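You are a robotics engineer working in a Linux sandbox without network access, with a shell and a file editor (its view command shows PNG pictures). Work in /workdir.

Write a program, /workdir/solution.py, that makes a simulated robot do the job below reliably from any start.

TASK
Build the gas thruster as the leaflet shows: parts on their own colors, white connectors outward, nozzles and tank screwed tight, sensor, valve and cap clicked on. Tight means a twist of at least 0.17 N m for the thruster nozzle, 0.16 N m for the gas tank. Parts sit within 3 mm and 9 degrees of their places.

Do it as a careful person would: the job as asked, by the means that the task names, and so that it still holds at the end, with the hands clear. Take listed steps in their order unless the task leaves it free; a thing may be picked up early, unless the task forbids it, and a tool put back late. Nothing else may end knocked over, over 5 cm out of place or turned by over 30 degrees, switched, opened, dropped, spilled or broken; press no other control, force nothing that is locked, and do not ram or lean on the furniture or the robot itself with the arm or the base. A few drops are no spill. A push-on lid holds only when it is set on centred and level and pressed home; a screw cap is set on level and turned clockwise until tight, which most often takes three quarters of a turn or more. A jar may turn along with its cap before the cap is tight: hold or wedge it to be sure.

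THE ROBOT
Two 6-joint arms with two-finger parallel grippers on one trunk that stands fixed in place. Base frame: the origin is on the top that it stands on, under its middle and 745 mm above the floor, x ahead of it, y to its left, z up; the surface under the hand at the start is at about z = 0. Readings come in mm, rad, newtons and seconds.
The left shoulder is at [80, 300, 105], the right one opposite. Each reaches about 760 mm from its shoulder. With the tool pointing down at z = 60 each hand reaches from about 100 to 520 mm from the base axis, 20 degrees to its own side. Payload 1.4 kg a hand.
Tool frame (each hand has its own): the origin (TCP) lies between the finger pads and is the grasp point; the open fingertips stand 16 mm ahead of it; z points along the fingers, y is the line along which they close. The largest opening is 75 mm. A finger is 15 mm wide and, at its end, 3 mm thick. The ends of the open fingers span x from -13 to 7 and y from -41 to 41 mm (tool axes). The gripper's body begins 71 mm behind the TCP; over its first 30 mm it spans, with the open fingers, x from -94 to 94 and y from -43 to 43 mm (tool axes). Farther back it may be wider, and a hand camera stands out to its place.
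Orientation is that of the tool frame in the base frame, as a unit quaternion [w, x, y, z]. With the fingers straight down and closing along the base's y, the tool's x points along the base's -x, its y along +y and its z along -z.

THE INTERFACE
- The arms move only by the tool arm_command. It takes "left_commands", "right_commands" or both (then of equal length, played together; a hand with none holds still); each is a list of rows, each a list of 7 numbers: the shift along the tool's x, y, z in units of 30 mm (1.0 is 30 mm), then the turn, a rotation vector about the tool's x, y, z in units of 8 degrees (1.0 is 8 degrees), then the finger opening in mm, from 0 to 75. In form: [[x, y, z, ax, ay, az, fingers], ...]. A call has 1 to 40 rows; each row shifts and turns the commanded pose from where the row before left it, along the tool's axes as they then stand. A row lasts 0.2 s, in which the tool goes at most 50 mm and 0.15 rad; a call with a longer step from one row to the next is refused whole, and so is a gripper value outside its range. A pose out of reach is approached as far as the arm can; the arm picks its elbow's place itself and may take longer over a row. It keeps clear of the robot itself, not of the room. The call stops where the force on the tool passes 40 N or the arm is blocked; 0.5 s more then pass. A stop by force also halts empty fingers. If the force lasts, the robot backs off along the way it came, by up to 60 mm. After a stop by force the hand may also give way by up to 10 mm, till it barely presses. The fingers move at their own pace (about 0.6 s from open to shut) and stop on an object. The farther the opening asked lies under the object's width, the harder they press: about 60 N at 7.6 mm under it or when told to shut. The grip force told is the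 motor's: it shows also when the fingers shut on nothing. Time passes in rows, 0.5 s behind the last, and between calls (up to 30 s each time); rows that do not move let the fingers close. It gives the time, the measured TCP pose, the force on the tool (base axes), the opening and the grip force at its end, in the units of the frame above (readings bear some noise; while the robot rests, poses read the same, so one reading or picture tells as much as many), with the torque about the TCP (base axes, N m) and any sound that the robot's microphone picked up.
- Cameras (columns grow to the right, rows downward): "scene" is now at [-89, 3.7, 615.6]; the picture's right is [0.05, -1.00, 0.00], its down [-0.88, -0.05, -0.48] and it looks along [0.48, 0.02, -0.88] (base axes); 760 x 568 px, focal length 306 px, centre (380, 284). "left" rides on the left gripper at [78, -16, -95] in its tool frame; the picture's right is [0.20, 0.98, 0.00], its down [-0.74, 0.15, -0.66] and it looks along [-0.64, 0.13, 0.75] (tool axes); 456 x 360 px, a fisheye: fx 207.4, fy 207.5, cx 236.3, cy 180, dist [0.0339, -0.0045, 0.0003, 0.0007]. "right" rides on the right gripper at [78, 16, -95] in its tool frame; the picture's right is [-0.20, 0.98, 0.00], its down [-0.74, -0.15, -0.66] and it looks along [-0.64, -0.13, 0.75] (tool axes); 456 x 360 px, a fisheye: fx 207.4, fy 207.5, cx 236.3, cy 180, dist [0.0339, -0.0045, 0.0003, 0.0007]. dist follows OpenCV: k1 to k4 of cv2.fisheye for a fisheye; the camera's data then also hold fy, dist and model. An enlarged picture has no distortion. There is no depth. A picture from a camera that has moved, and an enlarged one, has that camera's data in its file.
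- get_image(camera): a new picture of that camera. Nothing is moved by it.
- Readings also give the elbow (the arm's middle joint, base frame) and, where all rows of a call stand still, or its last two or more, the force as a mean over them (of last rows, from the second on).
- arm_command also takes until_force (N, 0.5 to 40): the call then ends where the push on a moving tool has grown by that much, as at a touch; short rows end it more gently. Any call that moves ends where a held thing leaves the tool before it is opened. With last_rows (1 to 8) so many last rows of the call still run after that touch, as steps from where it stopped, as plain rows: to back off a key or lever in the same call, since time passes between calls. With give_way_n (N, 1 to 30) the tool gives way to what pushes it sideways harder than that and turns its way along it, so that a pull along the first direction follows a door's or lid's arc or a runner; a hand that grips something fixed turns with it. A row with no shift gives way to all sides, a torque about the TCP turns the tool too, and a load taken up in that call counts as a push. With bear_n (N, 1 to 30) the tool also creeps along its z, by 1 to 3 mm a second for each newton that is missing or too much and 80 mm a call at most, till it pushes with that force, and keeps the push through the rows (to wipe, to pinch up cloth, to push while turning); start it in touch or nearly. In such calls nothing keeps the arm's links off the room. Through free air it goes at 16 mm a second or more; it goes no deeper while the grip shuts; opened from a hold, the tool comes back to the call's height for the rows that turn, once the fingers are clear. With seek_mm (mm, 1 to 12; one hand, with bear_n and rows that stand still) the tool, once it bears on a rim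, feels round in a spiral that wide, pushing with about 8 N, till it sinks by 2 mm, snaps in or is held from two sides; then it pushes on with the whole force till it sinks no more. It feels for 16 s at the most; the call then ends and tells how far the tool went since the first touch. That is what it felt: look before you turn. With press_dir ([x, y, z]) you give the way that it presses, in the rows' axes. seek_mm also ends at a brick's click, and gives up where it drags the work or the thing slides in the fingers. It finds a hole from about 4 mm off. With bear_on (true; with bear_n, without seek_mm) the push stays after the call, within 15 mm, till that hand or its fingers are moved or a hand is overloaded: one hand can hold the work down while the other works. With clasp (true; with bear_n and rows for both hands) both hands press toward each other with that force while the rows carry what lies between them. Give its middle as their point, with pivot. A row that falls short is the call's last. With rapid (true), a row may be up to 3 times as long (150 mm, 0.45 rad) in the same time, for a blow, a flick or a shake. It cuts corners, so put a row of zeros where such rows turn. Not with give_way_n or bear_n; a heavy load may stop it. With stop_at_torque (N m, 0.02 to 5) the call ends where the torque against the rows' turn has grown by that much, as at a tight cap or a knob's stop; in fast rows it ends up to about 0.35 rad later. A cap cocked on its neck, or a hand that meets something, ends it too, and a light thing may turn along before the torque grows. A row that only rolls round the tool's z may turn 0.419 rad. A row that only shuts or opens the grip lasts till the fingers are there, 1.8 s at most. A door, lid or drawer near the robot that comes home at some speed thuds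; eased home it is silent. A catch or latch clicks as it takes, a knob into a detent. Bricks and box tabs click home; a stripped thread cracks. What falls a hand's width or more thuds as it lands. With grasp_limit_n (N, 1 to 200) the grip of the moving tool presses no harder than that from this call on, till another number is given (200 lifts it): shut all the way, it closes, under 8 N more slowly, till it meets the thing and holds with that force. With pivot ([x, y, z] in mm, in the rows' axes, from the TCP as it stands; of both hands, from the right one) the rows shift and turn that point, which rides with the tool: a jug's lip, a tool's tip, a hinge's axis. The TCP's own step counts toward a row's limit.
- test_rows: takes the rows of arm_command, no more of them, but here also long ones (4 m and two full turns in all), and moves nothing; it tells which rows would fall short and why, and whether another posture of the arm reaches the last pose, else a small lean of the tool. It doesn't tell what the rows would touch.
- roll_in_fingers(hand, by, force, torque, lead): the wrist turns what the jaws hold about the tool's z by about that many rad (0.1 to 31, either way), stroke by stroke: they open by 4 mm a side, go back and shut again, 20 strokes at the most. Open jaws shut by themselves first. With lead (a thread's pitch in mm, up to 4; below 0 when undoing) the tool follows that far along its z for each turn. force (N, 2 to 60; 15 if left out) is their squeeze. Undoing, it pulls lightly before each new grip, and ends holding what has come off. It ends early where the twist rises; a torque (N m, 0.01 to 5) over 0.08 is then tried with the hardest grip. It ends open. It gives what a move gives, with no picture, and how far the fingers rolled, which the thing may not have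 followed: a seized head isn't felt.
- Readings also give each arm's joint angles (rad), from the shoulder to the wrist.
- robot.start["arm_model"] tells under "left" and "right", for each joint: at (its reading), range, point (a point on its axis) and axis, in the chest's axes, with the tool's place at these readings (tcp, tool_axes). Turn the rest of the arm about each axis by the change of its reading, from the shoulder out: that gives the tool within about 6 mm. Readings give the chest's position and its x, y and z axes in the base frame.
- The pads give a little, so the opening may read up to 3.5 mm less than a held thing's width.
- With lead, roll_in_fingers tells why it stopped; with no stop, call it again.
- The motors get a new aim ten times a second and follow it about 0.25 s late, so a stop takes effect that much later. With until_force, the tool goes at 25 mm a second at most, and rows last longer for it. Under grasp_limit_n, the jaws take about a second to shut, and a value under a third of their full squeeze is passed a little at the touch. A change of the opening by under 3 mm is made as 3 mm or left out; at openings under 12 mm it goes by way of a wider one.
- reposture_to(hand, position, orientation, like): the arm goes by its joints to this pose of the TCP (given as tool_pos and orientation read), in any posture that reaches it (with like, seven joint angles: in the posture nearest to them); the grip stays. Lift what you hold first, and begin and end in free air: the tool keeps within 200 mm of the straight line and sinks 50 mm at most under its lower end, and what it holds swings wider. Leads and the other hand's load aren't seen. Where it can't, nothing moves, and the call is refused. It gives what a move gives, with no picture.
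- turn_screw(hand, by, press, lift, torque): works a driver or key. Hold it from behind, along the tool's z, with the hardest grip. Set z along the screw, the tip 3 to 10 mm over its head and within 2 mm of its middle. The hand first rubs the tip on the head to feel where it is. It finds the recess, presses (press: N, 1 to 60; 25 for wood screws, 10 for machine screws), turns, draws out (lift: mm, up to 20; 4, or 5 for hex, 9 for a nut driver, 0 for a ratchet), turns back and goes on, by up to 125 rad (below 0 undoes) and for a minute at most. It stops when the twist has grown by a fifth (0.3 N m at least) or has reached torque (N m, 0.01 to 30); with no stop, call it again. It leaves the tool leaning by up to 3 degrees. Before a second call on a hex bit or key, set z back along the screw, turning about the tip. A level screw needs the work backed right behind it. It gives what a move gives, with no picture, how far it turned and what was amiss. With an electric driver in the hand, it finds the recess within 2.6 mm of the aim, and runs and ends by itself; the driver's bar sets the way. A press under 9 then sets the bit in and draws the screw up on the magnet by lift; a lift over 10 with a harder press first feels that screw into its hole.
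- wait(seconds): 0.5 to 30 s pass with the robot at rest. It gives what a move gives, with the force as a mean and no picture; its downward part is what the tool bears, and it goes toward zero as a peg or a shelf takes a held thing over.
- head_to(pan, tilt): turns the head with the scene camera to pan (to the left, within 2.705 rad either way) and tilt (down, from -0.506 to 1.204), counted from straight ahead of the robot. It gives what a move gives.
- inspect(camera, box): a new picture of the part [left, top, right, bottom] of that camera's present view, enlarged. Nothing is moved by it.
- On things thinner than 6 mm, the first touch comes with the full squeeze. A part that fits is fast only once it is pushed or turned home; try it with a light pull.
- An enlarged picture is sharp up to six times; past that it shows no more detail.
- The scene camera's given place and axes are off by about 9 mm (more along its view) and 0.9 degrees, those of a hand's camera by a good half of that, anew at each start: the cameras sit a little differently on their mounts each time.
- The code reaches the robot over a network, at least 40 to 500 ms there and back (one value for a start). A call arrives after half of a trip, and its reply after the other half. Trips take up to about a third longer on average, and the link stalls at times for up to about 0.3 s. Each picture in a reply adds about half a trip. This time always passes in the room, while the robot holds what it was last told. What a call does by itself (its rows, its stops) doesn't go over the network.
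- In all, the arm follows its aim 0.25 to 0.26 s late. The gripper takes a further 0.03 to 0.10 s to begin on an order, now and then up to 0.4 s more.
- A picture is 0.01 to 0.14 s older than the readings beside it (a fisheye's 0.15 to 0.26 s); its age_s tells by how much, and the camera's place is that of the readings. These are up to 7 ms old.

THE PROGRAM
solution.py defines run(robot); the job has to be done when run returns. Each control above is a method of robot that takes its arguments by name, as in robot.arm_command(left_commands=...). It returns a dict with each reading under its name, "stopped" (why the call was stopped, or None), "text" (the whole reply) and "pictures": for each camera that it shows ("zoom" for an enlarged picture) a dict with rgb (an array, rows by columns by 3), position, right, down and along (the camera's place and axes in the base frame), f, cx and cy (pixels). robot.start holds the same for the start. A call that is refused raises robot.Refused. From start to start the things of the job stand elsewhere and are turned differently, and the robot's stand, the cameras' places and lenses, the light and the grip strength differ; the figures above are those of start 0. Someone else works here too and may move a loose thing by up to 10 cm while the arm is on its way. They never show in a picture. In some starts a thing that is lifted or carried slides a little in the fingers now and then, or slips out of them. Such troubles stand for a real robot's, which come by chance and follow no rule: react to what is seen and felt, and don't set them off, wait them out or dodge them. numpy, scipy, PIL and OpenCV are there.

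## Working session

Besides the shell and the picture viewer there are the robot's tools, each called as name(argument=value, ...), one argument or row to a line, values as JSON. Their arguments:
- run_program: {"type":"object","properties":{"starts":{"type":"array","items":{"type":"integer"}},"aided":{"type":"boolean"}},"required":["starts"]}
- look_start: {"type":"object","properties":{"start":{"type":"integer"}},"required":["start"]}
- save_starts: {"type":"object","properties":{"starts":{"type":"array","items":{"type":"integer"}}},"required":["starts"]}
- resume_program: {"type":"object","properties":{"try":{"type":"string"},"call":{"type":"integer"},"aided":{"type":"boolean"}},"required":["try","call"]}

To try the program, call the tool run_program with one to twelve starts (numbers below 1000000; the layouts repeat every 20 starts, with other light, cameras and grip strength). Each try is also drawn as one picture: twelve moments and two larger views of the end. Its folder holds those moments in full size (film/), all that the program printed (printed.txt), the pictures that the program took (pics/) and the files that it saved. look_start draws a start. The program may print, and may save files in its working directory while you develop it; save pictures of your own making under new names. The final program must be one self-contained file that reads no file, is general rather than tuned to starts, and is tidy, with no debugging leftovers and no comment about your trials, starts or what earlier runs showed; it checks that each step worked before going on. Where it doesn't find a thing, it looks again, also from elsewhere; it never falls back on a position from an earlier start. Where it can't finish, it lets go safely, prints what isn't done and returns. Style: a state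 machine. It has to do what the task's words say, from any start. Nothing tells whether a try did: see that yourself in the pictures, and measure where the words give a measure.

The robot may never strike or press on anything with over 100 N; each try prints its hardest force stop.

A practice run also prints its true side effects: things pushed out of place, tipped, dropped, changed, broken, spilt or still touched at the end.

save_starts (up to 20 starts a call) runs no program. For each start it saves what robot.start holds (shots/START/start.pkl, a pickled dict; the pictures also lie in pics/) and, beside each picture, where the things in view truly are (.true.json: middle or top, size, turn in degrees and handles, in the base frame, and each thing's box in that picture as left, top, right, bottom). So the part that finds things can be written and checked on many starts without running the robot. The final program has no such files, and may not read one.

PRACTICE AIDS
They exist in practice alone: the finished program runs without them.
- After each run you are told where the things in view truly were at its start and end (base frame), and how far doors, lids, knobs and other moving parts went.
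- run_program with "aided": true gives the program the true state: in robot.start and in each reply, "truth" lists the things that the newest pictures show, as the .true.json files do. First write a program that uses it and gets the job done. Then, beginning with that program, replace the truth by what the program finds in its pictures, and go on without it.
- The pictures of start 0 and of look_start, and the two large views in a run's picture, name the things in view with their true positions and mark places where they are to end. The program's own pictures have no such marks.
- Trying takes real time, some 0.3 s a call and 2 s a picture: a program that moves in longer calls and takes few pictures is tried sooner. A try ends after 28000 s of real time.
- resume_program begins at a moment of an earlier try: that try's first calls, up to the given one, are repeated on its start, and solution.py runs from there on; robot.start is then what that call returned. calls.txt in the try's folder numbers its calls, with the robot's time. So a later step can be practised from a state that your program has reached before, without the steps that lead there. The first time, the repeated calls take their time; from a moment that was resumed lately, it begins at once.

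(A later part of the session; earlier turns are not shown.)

```bash
cd /workdir && ls && wc -l src/*.py dev/*.py && cat dev/mk.sh && cat src/00_header.py src/10_geometry.py src/20_shapes.py src/25_parts.py
```

```text
dev
pics
runs
shots
solution.py
src
src_old
start0
    12 src/00_header.py
    72 src/10_geometry.py
   185 src/20_shapes.py
   167 src/25_parts.py
   154 src/30_vision.py
   117 src/40_kinematics.py
   255 src/50_robot.py
   171 src/60_world.py
    60 src/65_sighting.py
   317 src/80_planning.py
   124 src/85_handling.py
   136 src/87_fitting.py
   142 src/90_job.py
    14 dev/a20.py
    17 dev/aid.py
    78 dev/base.py
    24 dev/cal0.py
    33 dev/cal1.py
    49 dev/cal2.py
    29 dev/e1.py
    61 dev/e10.py
    17 dev/e11.py
    88 dev/e12.py
    31 dev/e13.py
    21 dev/e2.py
    40 dev/e20.py
    32 dev/e3.py
    38 dev/e4.py
    33 dev/e5.py
    23 dev/e6.py
    16 dev/e7.py
    35 dev/e8.py
    21 dev/e9.py
    14 dev/fr.py
    12 dev/fr2.py
    14 dev/fr3.py
    99 dev/geo0.py
    33 dev/grip0.py
    16 dev/grip1.py
    11 dev/k0.py
    24 dev/k1.py
    11 dev/k9.py
    25 dev/lib.py
    12 dev/mont.py
    32 dev/p0.py
    55 dev/prof.py
    16 dev/self0.py
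    15 dev/self1.py
    25 dev/self2.py
    25 dev/self3.py
     7 dev/self4.py
    13 dev/short.py
    40 dev/stub.py
    31 dev/tank.py
    86 dev/trace.py
     7 dev/util.py
  3235 total
#!/bin/bash
cd /workdir; cat src/*.py "$@" > solution.py && (cd /tmp && python3 -c "import sys; sys.path.insert(0,'/workdir'); import solution" ) && wc -l solution.py
import copy
import functools
import itertools
import math
from dataclasses import dataclass

import cv2
import numpy as np
from scipy.ndimage import gaussian_filter1d
from scipy.spatial import ConvexHull
from scipy.spatial.transform import Rotation

# ---------------------------------------------------------------- geometry
# Lengths are in mm, angles in rad. A pose is a 4 x 4 matrix in the base frame.

UP = np.array([0.0, 0.0, 1.0])


def unit(v):
    return v / (np.linalg.norm(v, axis=-1, keepdims=True) + 1e-12)


def rotation(vector):
    return cv2.Rodrigues(np.array(vector, float))[0]


def rotation_vector(matrix):
    return Rotation.from_matrix(matrix).as_rotvec()


def pose(position=(0, 0, 0), matrix=np.eye(3)):
    result = np.eye(4)
    result[:3, :3], result[:3, 3] = matrix, position
    return result


def upright(x, y, z=0.0, yaw=0.0):
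    return pose((x, y, z), rotation((0, 0, yaw)))


def inverse(frame):
    return pose(-frame[:3, :3].T @ frame[:3, 3], frame[:3, :3].T)


def carry(frame, points):
    return np.asarray(points, float) @ frame[:3, :3].T + frame[:3, 3]


def shifted(frame, shift):
    return pose(frame[:3, 3] + shift, frame[:3, :3])


def nudged(frame, twist):
    """The frame shifted by twist[:3] and turned about its own origin by twist[3:]."""
    return pose(frame[:3, 3] + twist[:3], rotation(twist[3:]) @ frame[:3, :3])


def difference(frame, reference):
    """The twist that nudges the reference onto the frame."""
    turn = rotation_vector(frame[:3, :3] @ reference[:3, :3].T)
    return np.concatenate([frame[:3, 3] - reference[:3, 3], turn])


def yaw_of(frame):
    return math.atan2(frame[1, 0], frame[0, 0])


def lean_of(frame):
    return math.acos(np.clip(frame[2, 2], -1, 1))


def wrap(angle):
    return (angle + math.pi) % math.tau - math.pi


def heading(angle):
    return np.array([math.cos(angle), math.sin(angle), 0.0])


def spread(position, degrees):
    """Standard deviations of a twist; either argument may be one value or three."""
    return np.concatenate([np.ones(3) * position, np.ones(3) * np.radians(degrees)])


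# ---------------------------------------------------------------- shapes
# An edge has a contrast: the direction in RGB in which its inner side stands out.

ANY = (0.0, 0.0, 0.0)
DARK = (-0.4, -0.4, -0.4)
BRIGHT = (0.4, 0.4, 0.4)
BLUE = (-1.0, 0.0, 1.0)
GREEN = (-1.0, 1.4, -0.4)
RED = (1.0, -0.7, -0.3)
YELLOW = (0.6, 0.4, -1.0)
ORANGE = (1.0, -0.2, -0.8)
BRASS = (0.7, 0.3, -1.0)


def edge_rows(points, tangents, outward, contrast):
    """Edge samples as rows of point, tangent, outward direction and contrast."""
    columns = np.broadcast_arrays(points, tangents, outward, np.array(contrast, float))
    return np.hstack(columns).astype(float)


def ring(centre, radius, contrast, outward=None, step=1.6):
    angles = np.linspace(0, math.tau, max(8, int(math.tau * radius / step)), endpoint=False)
    spokes = np.stack([np.cos(angles), np.sin(angles), 0 * angles], 1)
    return edge_rows(centre + radius * spokes, np.cross(UP, spokes),
                     spokes if outward is None else outward, contrast)


def stroke(start, end, outward, contrast, step=1.6):
    start, end = np.array(start, float), np.array(end, float)
    count = max(2, int(np.linalg.norm(end - start) / step))
    points = start + (np.arange(count)[:, None] + 0.5) / count * (end - start)
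    return edge_rows(points, unit(end - start), np.array(outward, float), contrast)


class Lathe:
    """A round solid, from (radius, z, contrast of the flank that follows) going up."""

    def __init__(self, profile, centre=(0, 0)):
        self.centre = np.array([*centre, 0.0])
        self.profile = profile
        radii, levels = [p[0] for p in profile], [p[1] for p in profile]
        self.levels = np.linspace(levels[0] + 0.1, levels[-1] - 0.1,
                                  int((levels[-1] - levels[0]) / 1.2) + 2)
        self.radii = np.interp(self.levels, levels, radii)

    def hides(self, eye, points, margin):
        points = points - self.centre
        sight = eye - self.centre - points
        part = (self.levels - points[:, 2:]) / (sight[:, 2:] + 1e-9)
        off = np.hypot(points[:, :1] + part * sight[:, :1], points[:, 1:2] + part * sight[:, 1:2])
        return ((part > 1e-3) & (part < 1) & (off < self.radii + margin)).any(1)

    def outline(self, eye):
        eye = eye - self.centre
        reach, bearing = math.hypot(eye[0], eye[1]) + 1e-6, math.atan2(eye[1], eye[0])
        rows = []
        for (r0, z0, contrast), (r1, z1, _) in zip(self.profile, self.profile[1:]):
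            if contrast is None or z1 - z0 < 0.3:
                continue
            slope = (r1 - r0) / (z1 - z0)
            cosine = (r0 + slope * (eye[2] - z0)) / reach
            if abs(cosine) > 0.97:
                continue
            for side in (-1, 1):
                out = heading(bearing + side * math.acos(cosine))
                rows.append(stroke(self.centre + r0 * out + z0 * UP, self.centre + r1 * out + z1 * UP,
                                   out - slope * UP, contrast))
        return rows


class Block:
    """A box with rounded edges, from its low and high corner."""

    def __init__(self, low, high, contrast=None, crease=None, rounding=0.7):
        self.low, self.high = np.array(low, float), np.array(high, float)
        self.contrast, self.crease, self.rounding = contrast, crease, rounding

    def hides(self, eye, points, margin):
        margin = margin - self.rounding / 2
        sight = eye - points + 1e-9
        first, second = (self.low - margin - points) / sight, (self.high + margin - points) / sight
        enter, leave = np.minimum(first, second).max(1), np.maximum(first, second).min(1)
        return (enter < leave) & (leave > 0) & (enter < 1)

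    def outline(self, eye):
        rows, axes = [], np.eye(3)
        if self.contrast is None:
            return rows
        middle, half = (self.low + self.high) / 2, (self.high - self.low) / 2 - self.rounding
        for along, sign_a, sign_b in itertools.product(range(3), (-1, 1), (-1, 1)):
            faces = sign_a * axes[along - 1], sign_b * axes[along - 2]
            centre = middle + (faces[0] + faces[1]) * half
            seen = [face @ unit(eye - centre) > 0.02 for face in faces]
            if not any(seen) or (all(seen) and self.crease is None):
                continue
            out = unit(faces[0] + faces[1])
            if not all(seen):
                normal = unit(np.cross(axes[along], eye - centre))
                out = normal * np.sign(normal @ out)
            centre, span = centre + self.rounding * out, (half[along] - 0.5) * axes[along]
            rows.append(stroke(centre - span, centre + span, faces[0] if all(seen) else out,
                               self.crease if all(seen) else self.contrast))
        return rows


class Hull:
    """A convex solid that only hides what lies behind it."""

    def __init__(self, corners):
        self.planes = np.unique(ConvexHull(corners).equations.round(6), axis=0)

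    def hides(self, eye, points, margin):
        heights = points @ self.planes[:, :3].T + self.planes[:, 3] - margin
        rates = (eye - points) @ self.planes[:, :3].T + 1e-9
        enter = np.where(rates < 0, -heights / rates, 0).max(1)
        leave = np.where(rates > 0, -heights / rates, 1).min(1)
        return np.maximum(enter, 0) < np.minimum(leave, 1)


class Shape:
    """Solids, and the edges that are marked on them."""

    def __init__(self, solids, marks=()):
        self.solids, self.marks = solids, list(marks)

    def hides(self, frame, eye, points, margin):
        local = inverse(frame)
        eye, points = carry(local, eye), carry(local, points)
        return np.any([solid.hides(eye, points, margin) for solid in self.solids], 0)

    def edges(self, frame, eye, blockers=()):
        """Points, normals across the line of sight and contrasts of the edges in view."""
        local_eye = carry(inverse(frame), eye)
        rows = np.vstack(self.marks + [r for solid in self.solids for r in solid.outline(local_eye)])
        points, turn = carry(frame, rows[:, :3]), frame[:3, :3].T
        normals = unit(np.cross(rows[:, 3:6] @ turn, points - eye))
        normals *= np.sign(np.sum(normals * (rows[:, 6:9] @ turn), 1) + 1e-9)[:, None]
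        hidden = self.hides(frame, eye, points, -0.3)
        for shape, place in blockers:
            hidden |= shape.hides(place, eye, points, 1.0)
        return points[~hidden], normals[~hidden], rows[~hidden, 9:]


class Group:
    """Shapes that are seen as one, each with its place in the group."""

    def __init__(self, members):
        self.members = members

    def edges(self, frame, eye, blockers=()):
        placed = [(shape, frame @ place) for shape, place in self.members]
        edges = [shape.edges(place, eye, [*blockers, *placed[:index], *placed[index + 1:]])
                 for index, (shape, place) in enumerate(placed)]
        return [np.vstack(column) for column in zip(*edges)]


@dataclass
class Bulk:
    """Room that a thing takes up: a box whose upright edges are grown by a radius."""
    frame: np.ndarray
    half: np.ndarray
    radius: float = 0.0

    def at(self, frame):
        return Bulk(frame @ self.frame, self.half, self.radius)

    def distance(self, points):
        x, y, z = np.moveaxis(np.abs((points - self.frame[:3, 3]) @ self.frame[:3, :3]) - self.half, -1, 0)
        return corner_distance(corner_distance(x, y) - self.radius, z)


def corner_distance(first, second):
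    outside = np.sqrt(np.maximum(first, 0) ** 2 + np.maximum(second, 0) ** 2)
    return outside + np.minimum(np.maximum(first, second), 0)


def box(low, high):
    low, high = np.array(low, float), np.array(high, float)
    return Bulk(pose((low + high) / 2), (high - low) / 2)


def column(radius, low, high, centre=(0, 0)):
    return Bulk(pose((*centre, (low + high) / 2)), np.array([0, 0, (high - low) / 2]), radius)


# ---------------------------------------------------------------- the kit

PLATE_TOP = 14.0
STEMS = {"blue": [(-62, -44), (-62, 44)], "green": [(62, -44), (62, 44)]}
STUDS = {"valve": (0, 50), "sensor": (-19, -50), "cap": (19, -50)}


def manifold_shape():
    """The manifold, with its origin in the middle of its underside."""
    top = PLATE_TOP
    solids = [Block((-80, -65, 0), (80, 65, top)), Lathe([(12, top, None), (12, top + 14, None)])]
    marks = [ring((0, 0, top + 14), 6.4, DARK)]
    for colour, contrast in (("blue", BLUE), ("green", GREEN)):
        for x, y in STEMS[colour]:
            out = np.sign(x)
            solids.append(Lathe([(4.2, top, None), (4.2, top + 33, None)], (x, y)))
            fence = sorted((45.5 * out, 49.3 * out))
            solids.append(Block((fence[0], y - 12, top), (fence[1], y + 12, top + 6)))
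            marks.append(stroke((x + 12 * out, y - 11, top), (x + 12 * out, y + 11, top),
                                (out, 0, 0), contrast))
            marks += [stroke((x - 9 * out, y + 12 * side, top), (x + 11 * out, y + 12 * side, top),
                             (0, side, 0), contrast) for side in (-1, 1)]
    for name, contrast in (("valve", DARK), ("sensor", YELLOW), ("cap", RED)):
        solids.append(Lathe([(4.6, top, None), (4.6, top + 10, None)], STUDS[name]))
        marks.append(ring((*STUDS[name], top), 12, contrast))
    marks += [ring((x, 0, top + 1.3), 1.35, DARK) for x in (-70, -45, 45, 70)]
    for side in (-1, 1):
        marks.append(stroke((-77, 64.6 * side, top), (77, 64.6 * side, top), (0, side, 0), BRIGHT, 5))
        marks.append(stroke((79.6 * side, -62, top), (79.6 * side, 62, top), (side, 0, 0), BRIGHT, 5))
    return Shape(solids, marks)


def coil_shape(colour):
    """A coil, with its connector toward +x."""
    return Shape([Block((-12, -12, 0), (12, 12, 24), colour, ANY), Block((11, -7, 3), (21, 7, 16), BRIGHT)],
                 [ring((0, 0, 24), 4.7, DARK)])


def plug_shape(foot, body, shoulder, top, joint=None):
    """A part that clicks on: a foot, a coloured body and a chamfer up to the top (radius, z)."""
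    marks = [ring((0, 0, 0), 8.95, foot), ring((0, 0, top[1]), top[0], ANY),
             ring((0, 0, 11), 8.95, joint, -UP) if joint else ring((0, 0, shoulder), 8.95, ANY)]
    return Shape([Lathe([(8.95, 0, foot), (8.95, 11, body), (8.95, shoulder, body), (*top, None)])], marks)


def nozzle_shape():
    return Shape([Lathe([(11.8, 0, BRASS), (11.8, 12, None), (6, 12.01, ANY), (12, 34, None)])],
                 [ring((0, 0, 0), 11.8, BRASS), ring((0, 0, 12), 11.8, ANY),
                  ring((0, 0, 34), 12, ANY), ring((0, 0, 34), 10.3, DARK)])


def filter_shape():
    return Shape([Lathe([(5, 0, None), (6, 1, ANY), (6, 35, None), (5, 36, None)])],
                 [ring((0, 0, 1), 6, ANY), ring((0, 0, 35), 6, ANY)])


def tank_shape():
    dome = [(24 * math.cos(a), 78 + 20 * math.sin(a), ANY) for a in np.radians(range(0, 90, 11))]
    return Shape([Lathe([(18.3, 0, BRASS), (18.3, 18, None), (28, 18.01, None), (28, 22, None),
                         (24, 22.01, ANY), *dome])],
                 [ring((0, 0, 0), 18.3, BRASS), ring((0, 0, 18), 28, ANY), ring((0, 0, 22), 28, ANY),
                  ring((0, 0, 62.2), 24.1, GREEN, -UP), ring((0, 0, 72), 24.1, GREEN, UP)])


def collar_shape():
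    return Shape([Lathe([(27.9, 0, ORANGE), (27.9, 28, None)])],
                 [ring((0, 0, 0), 27.9, ORANGE), ring((0, 0, 28), 27.9, ANY), ring((0, 0, 28), 24.4, ANY)])


@dataclass(eq=False)
class Kind:
    name: str
    shape: Shape
    width: float  # between the fingers
    height: float
    levels: tuple = ()  # heights at which it may be gripped; the first suits fitting it
    bulks: list = None
    round: bool = True

    def __post_init__(self):
        self.bulks = self.bulks or [column(self.width / 2, 0, self.height)]


def coil_kind(name, colour):
    return Kind(name, coil_shape(colour), 24, 24, (14, 20),
                [box((-12, -12, 0), (12, 12, 24)), box((12, -7, 3), (21, 7, 16))], round=False)


MANIFOLD = Kind("manifold", manifold_shape(), 24, 47, round=False, bulks=[
    box((-80, -65, 0), (80, 65, PLATE_TOP)), column(12, 0, 28),
    *[column(4.5, 0, 47, place) for places in STEMS.values() for place in places],
    *[column(4.5, 0, 24, place) for place in STUDS.values()]])
BLUE_COIL, GREEN_COIL = coil_kind("blue coil", BLUE), coil_kind("green coil", GREEN)
NOZZLE = Kind("nozzle", nozzle_shape(), 24, 34, (15, 30))
CAP = Kind("cap", plug_shape(RED, RED, 18, (8, 19)), 18, 19, (15,))
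VALVE = Kind("valve", plug_shape(BRASS, DARK, 24, (6, 28), (-0.8, -0.5, 0.3)), 18, 28, (16, 22))
SENSOR = Kind("sensor", plug_shape(ANY, YELLOW, 30, (7, 33), YELLOW), 18, 33, (18, 27))
FILTER = Kind("filter", filter_shape(), 12, 36, (30,))
TANK = Kind("tank", tank_shape(), 48, 98, (58,), [column(24, 0, 98), column(28, 0, 22)])
COLLAR = Kind("collar", collar_shape(), 56, 28, (20, 25))


def resting_poses(kind):
    """How a part may rest on the table: upright, upside down, or on a side."""
    turns = [(0, 0, 0), (math.pi, 0, 0), (0, -math.pi / 2, 0)]
    turns += [] if kind.round else [(math.pi / 2, 0, 0), (-math.pi / 2, 0, 0)]
    heights = [kind.height / 2] * 2 + [kind.width / 2 + 2 * (kind is TANK)] * 3
    return [pose(height * UP, rotation(turn)) @ pose(-kind.height / 2 * UP) for turn, height in zip(turns, heights)]


@dataclass(eq=False)
class Seat:
    """A part's place on the manifold. Heights are those of its foot over that place."""
    kind: Kind
    home: np.ndarray
    entry: float  # from where it is lowered
    guide: float  # where it meets its stem, stud or bore
    loose: float = 0.0  # where it rests until it is clicked or screwed on
    pitch: float = 0.0


def leaflet_steps():
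    """The seats in the leaflet's order; within a step the order is free."""
    stems = [(kind, x, y) for kind, colour in ((BLUE_COIL, "blue"), (GREEN_COIL, "green")) for x, y in STEMS[colour]]
    return [[Seat(kind, upright(x, y, PLATE_TOP, 0 if x > 0 else math.pi), 42, 33) for kind, x, y in stems],
            [Seat(NOZZLE, upright(x, y, PLATE_TOP + 24), 20, 9, loose=4, pitch=1.0) for _, x, y in stems],
            [Seat(kind, upright(*STUDS[kind.name], PLATE_TOP), 20, 10, loose=2) for kind in (CAP, VALVE, SENSOR)],
            [Seat(FILTER, upright(0, 0, PLATE_TOP), 24, 14)],
            [Seat(TANK, upright(0, 0, PLATE_TOP), 45, 14, loose=6, pitch=1.5)],
            [Seat(COLLAR, upright(0, 0, PLATE_TOP + 22), 86, 58)]]


# ---------------------------------------------------------------- the hand

PADS, TIPS = 6.0, 13.0  # how far ahead of the TCP a part is held in a deep and in a shallow grasp
FINGER = [(16, -4, 2.5), (-8, -27, 7), (-52, -70, 25), (-62, -95, 26)]  # z, back edge's x, thickness
FINGER_FRONT = 7.0
FINGER_SHAPES = {side: Shape([Hull([(x, side * y, z) for z, back, thickness in pair
                                    for x in (back, FINGER_FRONT) for y in (0, thickness)])
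                              for pair in zip(FINGER, FINGER[1:])]) for side in (-1, 1)}
BODY_SHAPE = Shape([Block((-95, -48, -130), (7, 48, -62))])


def hand_balls(opening, camera):
    """Balls (x, y, z, radius) that fill the hand, in the tool's frame."""
    levels, backs, thicknesses = np.array(FINGER[::-1]).T
    balls, z = [], 14.0
    while z > -64:
        radius, back = max(2, np.interp(z, levels, thicknesses) / 2), np.interp(z, levels, backs)
        count = 2 + int((FINGER_FRONT - back - 2 * radius) / max(6, 1.4 * radius))
        balls += [(x, side * (opening / 2 + radius), z, radius) for side in (-1, 1)
                  for x in np.linspace(FINGER_FRONT - radius, back + radius, count)]
        z -= max(4, 0.9 * radius)
    balls += [(x, y, -80, 18) for x in (-78, -55, -32, -9) for y in (-30, 0, 30)]
    balls += [(-44, 0, -115, 36), (-44, 0, -150, 36)]
    centre = carry(camera, (0, 0, -13))
    balls += [(*(part * centre + (1 - part) * np.array([-20, 0, -120])), 12) for part in (0.25, 0.5, 0.75)]
    return np.array(balls + [(*centre, 21)])


def part_balls(kind):
    """Small balls over a part's flank and ends, in its own frame."""
    radius = (kind.bulks[-1].radius or 14) - 2
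    return np.array([(*(radius * heading(angle) + z * UP), 2) for angle in np.arange(8) * math.tau / 8
                     for z in (2, kind.height / 2, kind.height - 2)])
```

```bash
cd /workdir && cat src/30_vision.py src/40_kinematics.py
```

```text
# ---------------------------------------------------------------- vision

class Picture:
    """A picture with its camera; the frame's axes are right, down and along the view."""

    def __init__(self, data, frame=None):
        self.rgb = cv2.GaussianBlur(np.asarray(data["rgb"], np.float32), (0, 0), 0.8)
        self.size = np.array(self.rgb.shape[1::-1])
        self.lens = Lens(data)
        self.frame = camera_frame(data) if frame is None else frame

    @property
    def eye(self):
        return self.frame[:3, 3]

    def project(self, points):
        return self.lens.project(carry(inverse(self.frame), points))

    def rays(self, pixels):
        return self.lens.rays(pixels) @ self.frame[:3, :3].T

    def on_level(self, pixels, height):
        rays = self.rays(pixels)
        return self.eye + rays * (height - self.eye[2]) / np.minimum(rays[..., 2:], -1e-3)

    def shows(self, pixels, border=3):
        return np.all((pixels > border) & (pixels < self.size - border), -1)

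    def sample(self, pixels, image=None):
        grid = (pixels.reshape(-1, pixels.shape[-2], 2) - 0.5).astype(np.float32)
        values = cv2.remap(self.rgb if image is None else image, grid, None, cv2.INTER_LINEAR,
                           borderMode=cv2.BORDER_REPLICATE)
        return values.reshape(*pixels.shape[:-1], -1)

    def trace(self, shape, frame, blockers):
        """A shape's edges here: points, normals, contrasts, pixels and pixels per mm of normal."""
        points, normals, contrasts = shape.edges(frame, self.eye, blockers)
        pixels = self.project(points)
        steps = (self.project(points + 0.1 * normals) - pixels) / 0.1
        keep = self.shows(pixels)
        return points[keep], normals[keep], contrasts[keep], pixels[keep], steps[keep]


class Lens:
    def __init__(self, data):
        self.focal, self.centre = data["f"], np.array([data["cx"], data["cy"]])
        self.bend = np.array(data["dist"]) if data.get("model") == "fisheye" else None

    def project(self, points):
        flat, depth = points[..., :2], points[..., 2:]
        if self.bend is None:
            return self.centre + self.focal * flat / np.maximum(depth, 1e-3)
        angle = np.arctan2(np.linalg.norm(flat, axis=-1, keepdims=True), depth)
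        return self.centre + self.focal * unit(flat) * self.bent(angle)

    def bent(self, angle):
        return angle * np.polyval([*self.bend[::-1], 1], angle ** 2)

    def rays(self, pixels):
        flat = (np.asarray(pixels, float) - self.centre) / self.focal
        if self.bend is None:
            return unit(np.concatenate([flat, np.ones_like(flat[..., :1])], -1))
        angles = np.linspace(0, 1.7, 200)
        angle = np.interp(np.linalg.norm(flat, axis=-1, keepdims=True), self.bent(angles), angles)
        return np.concatenate([unit(flat) * np.sin(angle), np.cos(angle)], -1)


def camera_frame(data):
    axes = np.array([data["right"], data["down"], data["along"]], float).T
    return pose(data["position"], Rotation.from_matrix(axes).as_matrix())


def edge_strength(slopes, levels, contrasts):
    """How well colour slopes across edges agree with their contrasts, relative to the light."""
    signed = -np.sum(slopes * contrasts, -1)
    strength = np.where(contrasts.any(-1), signed, 0.55 * np.linalg.norm(slopes, axis=-1))
    return strength / (levels + 40)


def search(picture, shape, frame, radius, blockers=(), blur=2.0):
    """Slide the shape over the level it stands on, by up to radius; gives best pose and score."""
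    points, _, contrasts, pixels, steps = picture.trace(shape, frame, blockers)
    if len(points) < 12:
        return frame, 0.0
    pick = np.linspace(0, len(points) - 1, min(len(points), 160)).astype(int)
    points, contrasts, across = points[pick], contrasts[pick], unit(steps[pick])
    spacing = max(blur / np.median(np.linalg.norm(steps, axis=1)), radius / 30)
    blur = max(blur, 0.6 * spacing * np.median(np.linalg.norm(steps, axis=1)))
    ticks = np.arange(-radius, radius + spacing, spacing)
    shifts = np.array([(x, y, 0) for x in ticks for y in ticks if math.hypot(x, y) <= radius])
    image = cv2.GaussianBlur(picture.rgb, (0, 0), blur)
    pixels = picture.project(points + shifts[:, None])
    outer, inner = (picture.sample(pixels + s * blur * across, image) for s in (1, -1))
    strength = edge_strength(outer - inner, (outer + inner).mean(-1) / 2, contrasts)
    scores = np.mean(np.tanh(np.maximum(strength, 0) / 0.15) * picture.shows(pixels), 1)
    return shifted(frame, shifts[np.argmax(scores)]), float(scores.max())


def find_edges(picture, pixels, across, contrasts, window):
    """For each edge sample: how many pixels off the nearest clear edge lies, and its strength."""
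    offsets = np.arange(-window - 3, window + 3.1, 0.5)
    lines = pixels[:, None] + offsets[:, None] * across[:, None]
    sideways = (across[:, ::-1] * (-1.5, 1.5))[:, None]
    colours = sum(picture.sample(lines + k * sideways) for k in (-1, 0, 1)) / 3
    slopes = 2 * gaussian_filter1d(colours, 1.5, axis=1, order=1)
    strength = edge_strength(slopes, colours.mean((1, 2))[:, None], contrasts[:, None])[:, 5:-5]
    offsets, rows = offsets[5:-5], np.arange(len(pixels))
    before, here, after = strength[:, :-2], strength[:, 1:-1], strength[:, 2:]
    peaks = np.where((here >= before) & (here > after), here, 0)
    best = np.argmax(np.sqrt(np.maximum(peaks, 0)) * np.exp(-0.8 * (offsets[1:-1] / window) ** 2), 1)
    before, here, after = before[rows, best], here[rows, best], after[rows, best]
    fine = 0.25 * (before - after) / np.minimum(before - 2 * here + after, -1e-9)
    return offsets[best + 1] + np.clip(fine, -0.5, 0.5), peaks[rows, best]


@dataclass
class Fit:
    frame: np.ndarray
    information: np.ndarray
    support: float
    count: int


def fit(pictures, shape, frame, deviation, blockers=(), windows=(10, 7, 5, 3, 3), prior=None):
    """Settle a shape's edges on those of the pictures; deviation is that of the prior pose."""
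    prior = frame if prior is None else prior
    stiffness = np.diag(1 / deviation ** 2)
    for window in windows:
        gains, offsets, trust = [], [], []
        for picture in pictures:
            points, normals, contrasts, pixels, steps = picture.trace(shape, frame, blockers)
            if len(points) == 0:
                continue
            offset, strength = find_edges(picture, pixels, unit(steps), contrasts, window)
            lever = np.hstack([normals, np.cross(points - frame[:3, 3], normals)])
            gains.append(lever * np.linalg.norm(steps, axis=1)[:, None])
            offsets.append(offset)
            trust.append(np.clip((strength - 0.008) / 0.025, 0, 1))
        if not gains:
            return Fit(frame, np.zeros((6, 6)), 0.0, 0)
        gains, offsets, trust = np.vstack(gains), np.concatenate(offsets), np.concatenate(trust)
        pull, twist = stiffness @ difference(prior, frame), np.zeros(6)
        for scale in np.geomspace(window, max(0.25 * window, 0.9), 8):
            weights = trust / (1 + ((offsets - gains @ twist) / scale) ** 2) ** 2
            weighted = gains.T * weights / EDGE_NOISE ** 2
            twist = np.linalg.solve(weighted @ gains + stiffness, weighted @ offsets + pull)
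        frame = nudged(frame, twist)
    agree = trust * (np.abs(offsets - gains @ twist) < 1.2)
    return Fit(frame, weighted @ gains, float(agree.mean()), int(agree.sum()))


EDGE_NOISE = 1.5  # pixels, allowing for neighbouring samples erring alike


# ---------------------------------------------------------------- kinematics

JOINTS = [0, 1, 3, 4, 5, 6]  # the readings that belong to real joints
STRAIGHT_ELBOW = 0.3
MASSES = np.array([1.4, 1.45, 0.4, 0.9])  # kg: upper arm, forearm, wrist, hand
MASS_PLACES = np.array([[0, 0.5, 0.5, 0, 0, 0, 0], [0, 0, 0.35, 0.65, 0, 0, 0],
                        [0, 0, 0, 0, 1, 0, 0], [0, 0, 0, 0, 0, 0.7, 0.3]])  # from the joints and the TCP


class Chain:
    """An arm's joints as the robot's model gives them; all methods take stacks of postures."""

    def __init__(self, start, hand):
        model = start["arm_model"][hand]
        chest = pose(start["chest position"], np.array(start["chest axes"]).T)
        self.zero, self.range = np.array(model["at"])[JOINTS], np.array(model["range"])[JOINTS]
        self.range[2, 0] = STRAIGHT_ELBOW
        self.points = carry(chest, model["point"])[JOINTS]
        self.axes = unit(np.array(model["axis"])[JOINTS] @ chest[:3, :3].T)
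        self.tool = chest @ pose(model["tcp"], Rotation.from_matrix(
            np.array(model["tool_axes"]).T).as_matrix())
        self.foot = self.points[0] * (1, 1, 0)
        self.screws = np.zeros((6, 4, 4))
        self.screws[:, :3, :3] = np.cross(np.eye(3), self.axes[:, None])
        self.screws[:, :3, 3] = np.cross(self.points, self.axes)

    def forward(self, joints):
        """The tool's pose, and each joint's point and axis."""
        turns = (joints - self.zero)[..., None, None]
        steps = np.eye(4) + np.sin(turns) * self.screws + (1 - np.cos(turns)) * (self.screws @ self.screws)
        for index in range(1, 6):
            steps[..., index, :, :] = steps[..., index - 1, :, :] @ steps[..., index, :, :]
        points = (steps[..., :3, :3] @ self.points[..., None])[..., 0] + steps[..., :3, 3]
        axes = (steps[..., :3, :3] @ self.axes[..., None])[..., 0]
        return steps[..., 5, :, :] @ self.tool, points, axes

    def solve(self, targets, seed=None):
        """Joints for tool poses, and by how much each misses its pose."""
        wrists = (targets @ inverse(self.tool) @ [*self.points[5], 1])[:, :3] - self.foot
        joints = np.tile([0.0, 0.6, 1.4, 0.9, math.pi / 2, 0.0] if seed is None else seed, (len(targets), 1))
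        joints[:, 0] = np.arctan2(wrists[:, 1], wrists[:, 0]) * self.axes[0, 2]
        live, miss = np.arange(len(targets)), np.zeros(len(targets))
        for _ in range(20):
            tools, points, axes = self.forward(joints[live])
            turn = rotation_vector(targets[live, :3, :3] @ tools[:, :3, :3].transpose(0, 2, 1))
            error = np.hstack([targets[live, :3, 3] - tools[:, :3, 3], 200 * turn])
            gains = np.concatenate([np.cross(axes, tools[:, None, :3, 3] - points), 200 * axes], 2)
            step = np.linalg.solve(gains @ gains.transpose(0, 2, 1) + 30 * np.eye(6),
                                   gains @ error[..., None])[..., 0]
            joints[live] += step / np.maximum(1, np.abs(step).max(1, keepdims=True) / 0.5)
            joints[:, 2], joints[:, 5] = np.maximum(joints[:, 2], STRAIGHT_ELBOW), wrap(joints[:, 5])
            miss[live] = np.linalg.norm(error, axis=1)
            live = live[miss[live] > 0.05]
            if len(live) == 0:
                break
        return joints, miss

    def room(self, joints):
        """How many rad the joint is from its limit that is nearest to one."""
        return np.minimum(joints - self.range[:, 0], self.range[:, 1] - joints).min(-1)

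    def loads(self, joints):
        """The torque of the arm's own weight about each joint, in N m."""
        tool, points, axes = self.forward(joints)
        centres = MASS_PLACES @ np.concatenate([points, tool[..., None, :3, 3]], -2)
        moments = np.cross(centres[..., None, :, :] - points[..., None, :], -9.81e-3 * MASSES[:, None] * UP)
        return np.einsum("jm,...jmk,...jk->...j", np.arange(6)[:, None] <= [1, 2, 3, 5], moments, axes)


class Belief:
    """A Kalman filter over named groups of unknowns."""

    def __init__(self):
        self.slots, self.mean, self.covariance = {}, np.zeros(0), np.zeros((0, 0))

    def __getitem__(self, key):
        return self.mean[self.slots[key]]

    def reset(self, key, mean, deviation):
        if key not in self.slots:
            self.slots[key] = len(self.mean) + np.arange(len(mean))
            self.mean = np.pad(self.mean, (0, len(mean)))
            self.covariance = np.pad(self.covariance, (0, len(mean)))
        slot = self.slots[key]
        self.mean[slot], self.covariance[slot], self.covariance[:, slot] = mean, 0, 0
        self.loosen(key, deviation)

    def loosen(self, key, deviation):
        self.covariance[self.slots[key], self.slots[key]] += np.square(deviation)

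    def update(self, keys, residual, noise, gate=30.0):
        """Take in that residual(*groups) is zero but for noise; refuses what seems unlikely."""
        slot = np.concatenate([self.slots[key] for key in keys])
        cuts = np.cumsum([len(self.slots[key]) for key in keys])[:-1]
        mean = self.mean
        for _ in range(2):
            error = residual(*np.split(mean[slot], cuts))
            gains = np.array([residual(*np.split(mean[slot] + step, cuts)) - error
                              for step in 1e-5 * np.eye(len(slot))]).T / 1e-5
            error = error + gains @ (self.mean - mean)[slot]
            link = self.covariance[:, slot] @ gains.T
            weight = np.linalg.inv(gains @ link[slot] + noise)
            mean = self.mean - link @ weight @ error
        if error @ weight @ error > gate:
            return False
        self.mean, self.covariance = mean, self.covariance - link @ weight @ link.T
        self.covariance = (self.covariance + self.covariance.T) / 2
        return True


# An arm's errors: its foot's twist, joint offsets, sag per N m, and its camera's twist.
FOOT, OFFSETS, SAG, MOUNT = slice(0, 6), slice(6, 12), slice(12, 18), slice(18, 24)
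ARM_ERRORS = np.concatenate([np.zeros(12), np.radians([0, 0.05, 0.08, 0.3, 1.05, 0]), np.zeros(6)])
ARM_DEVIATION = np.concatenate([spread(3, (0.4, 1.2, 0.4)), np.radians([1.5, 0.7, 0.7, 2, 2, 2]),
                                np.radians([0.001, 0.03, 0.08, 0.15, 0.3, 0.001]), spread(5, 0.6)])
```

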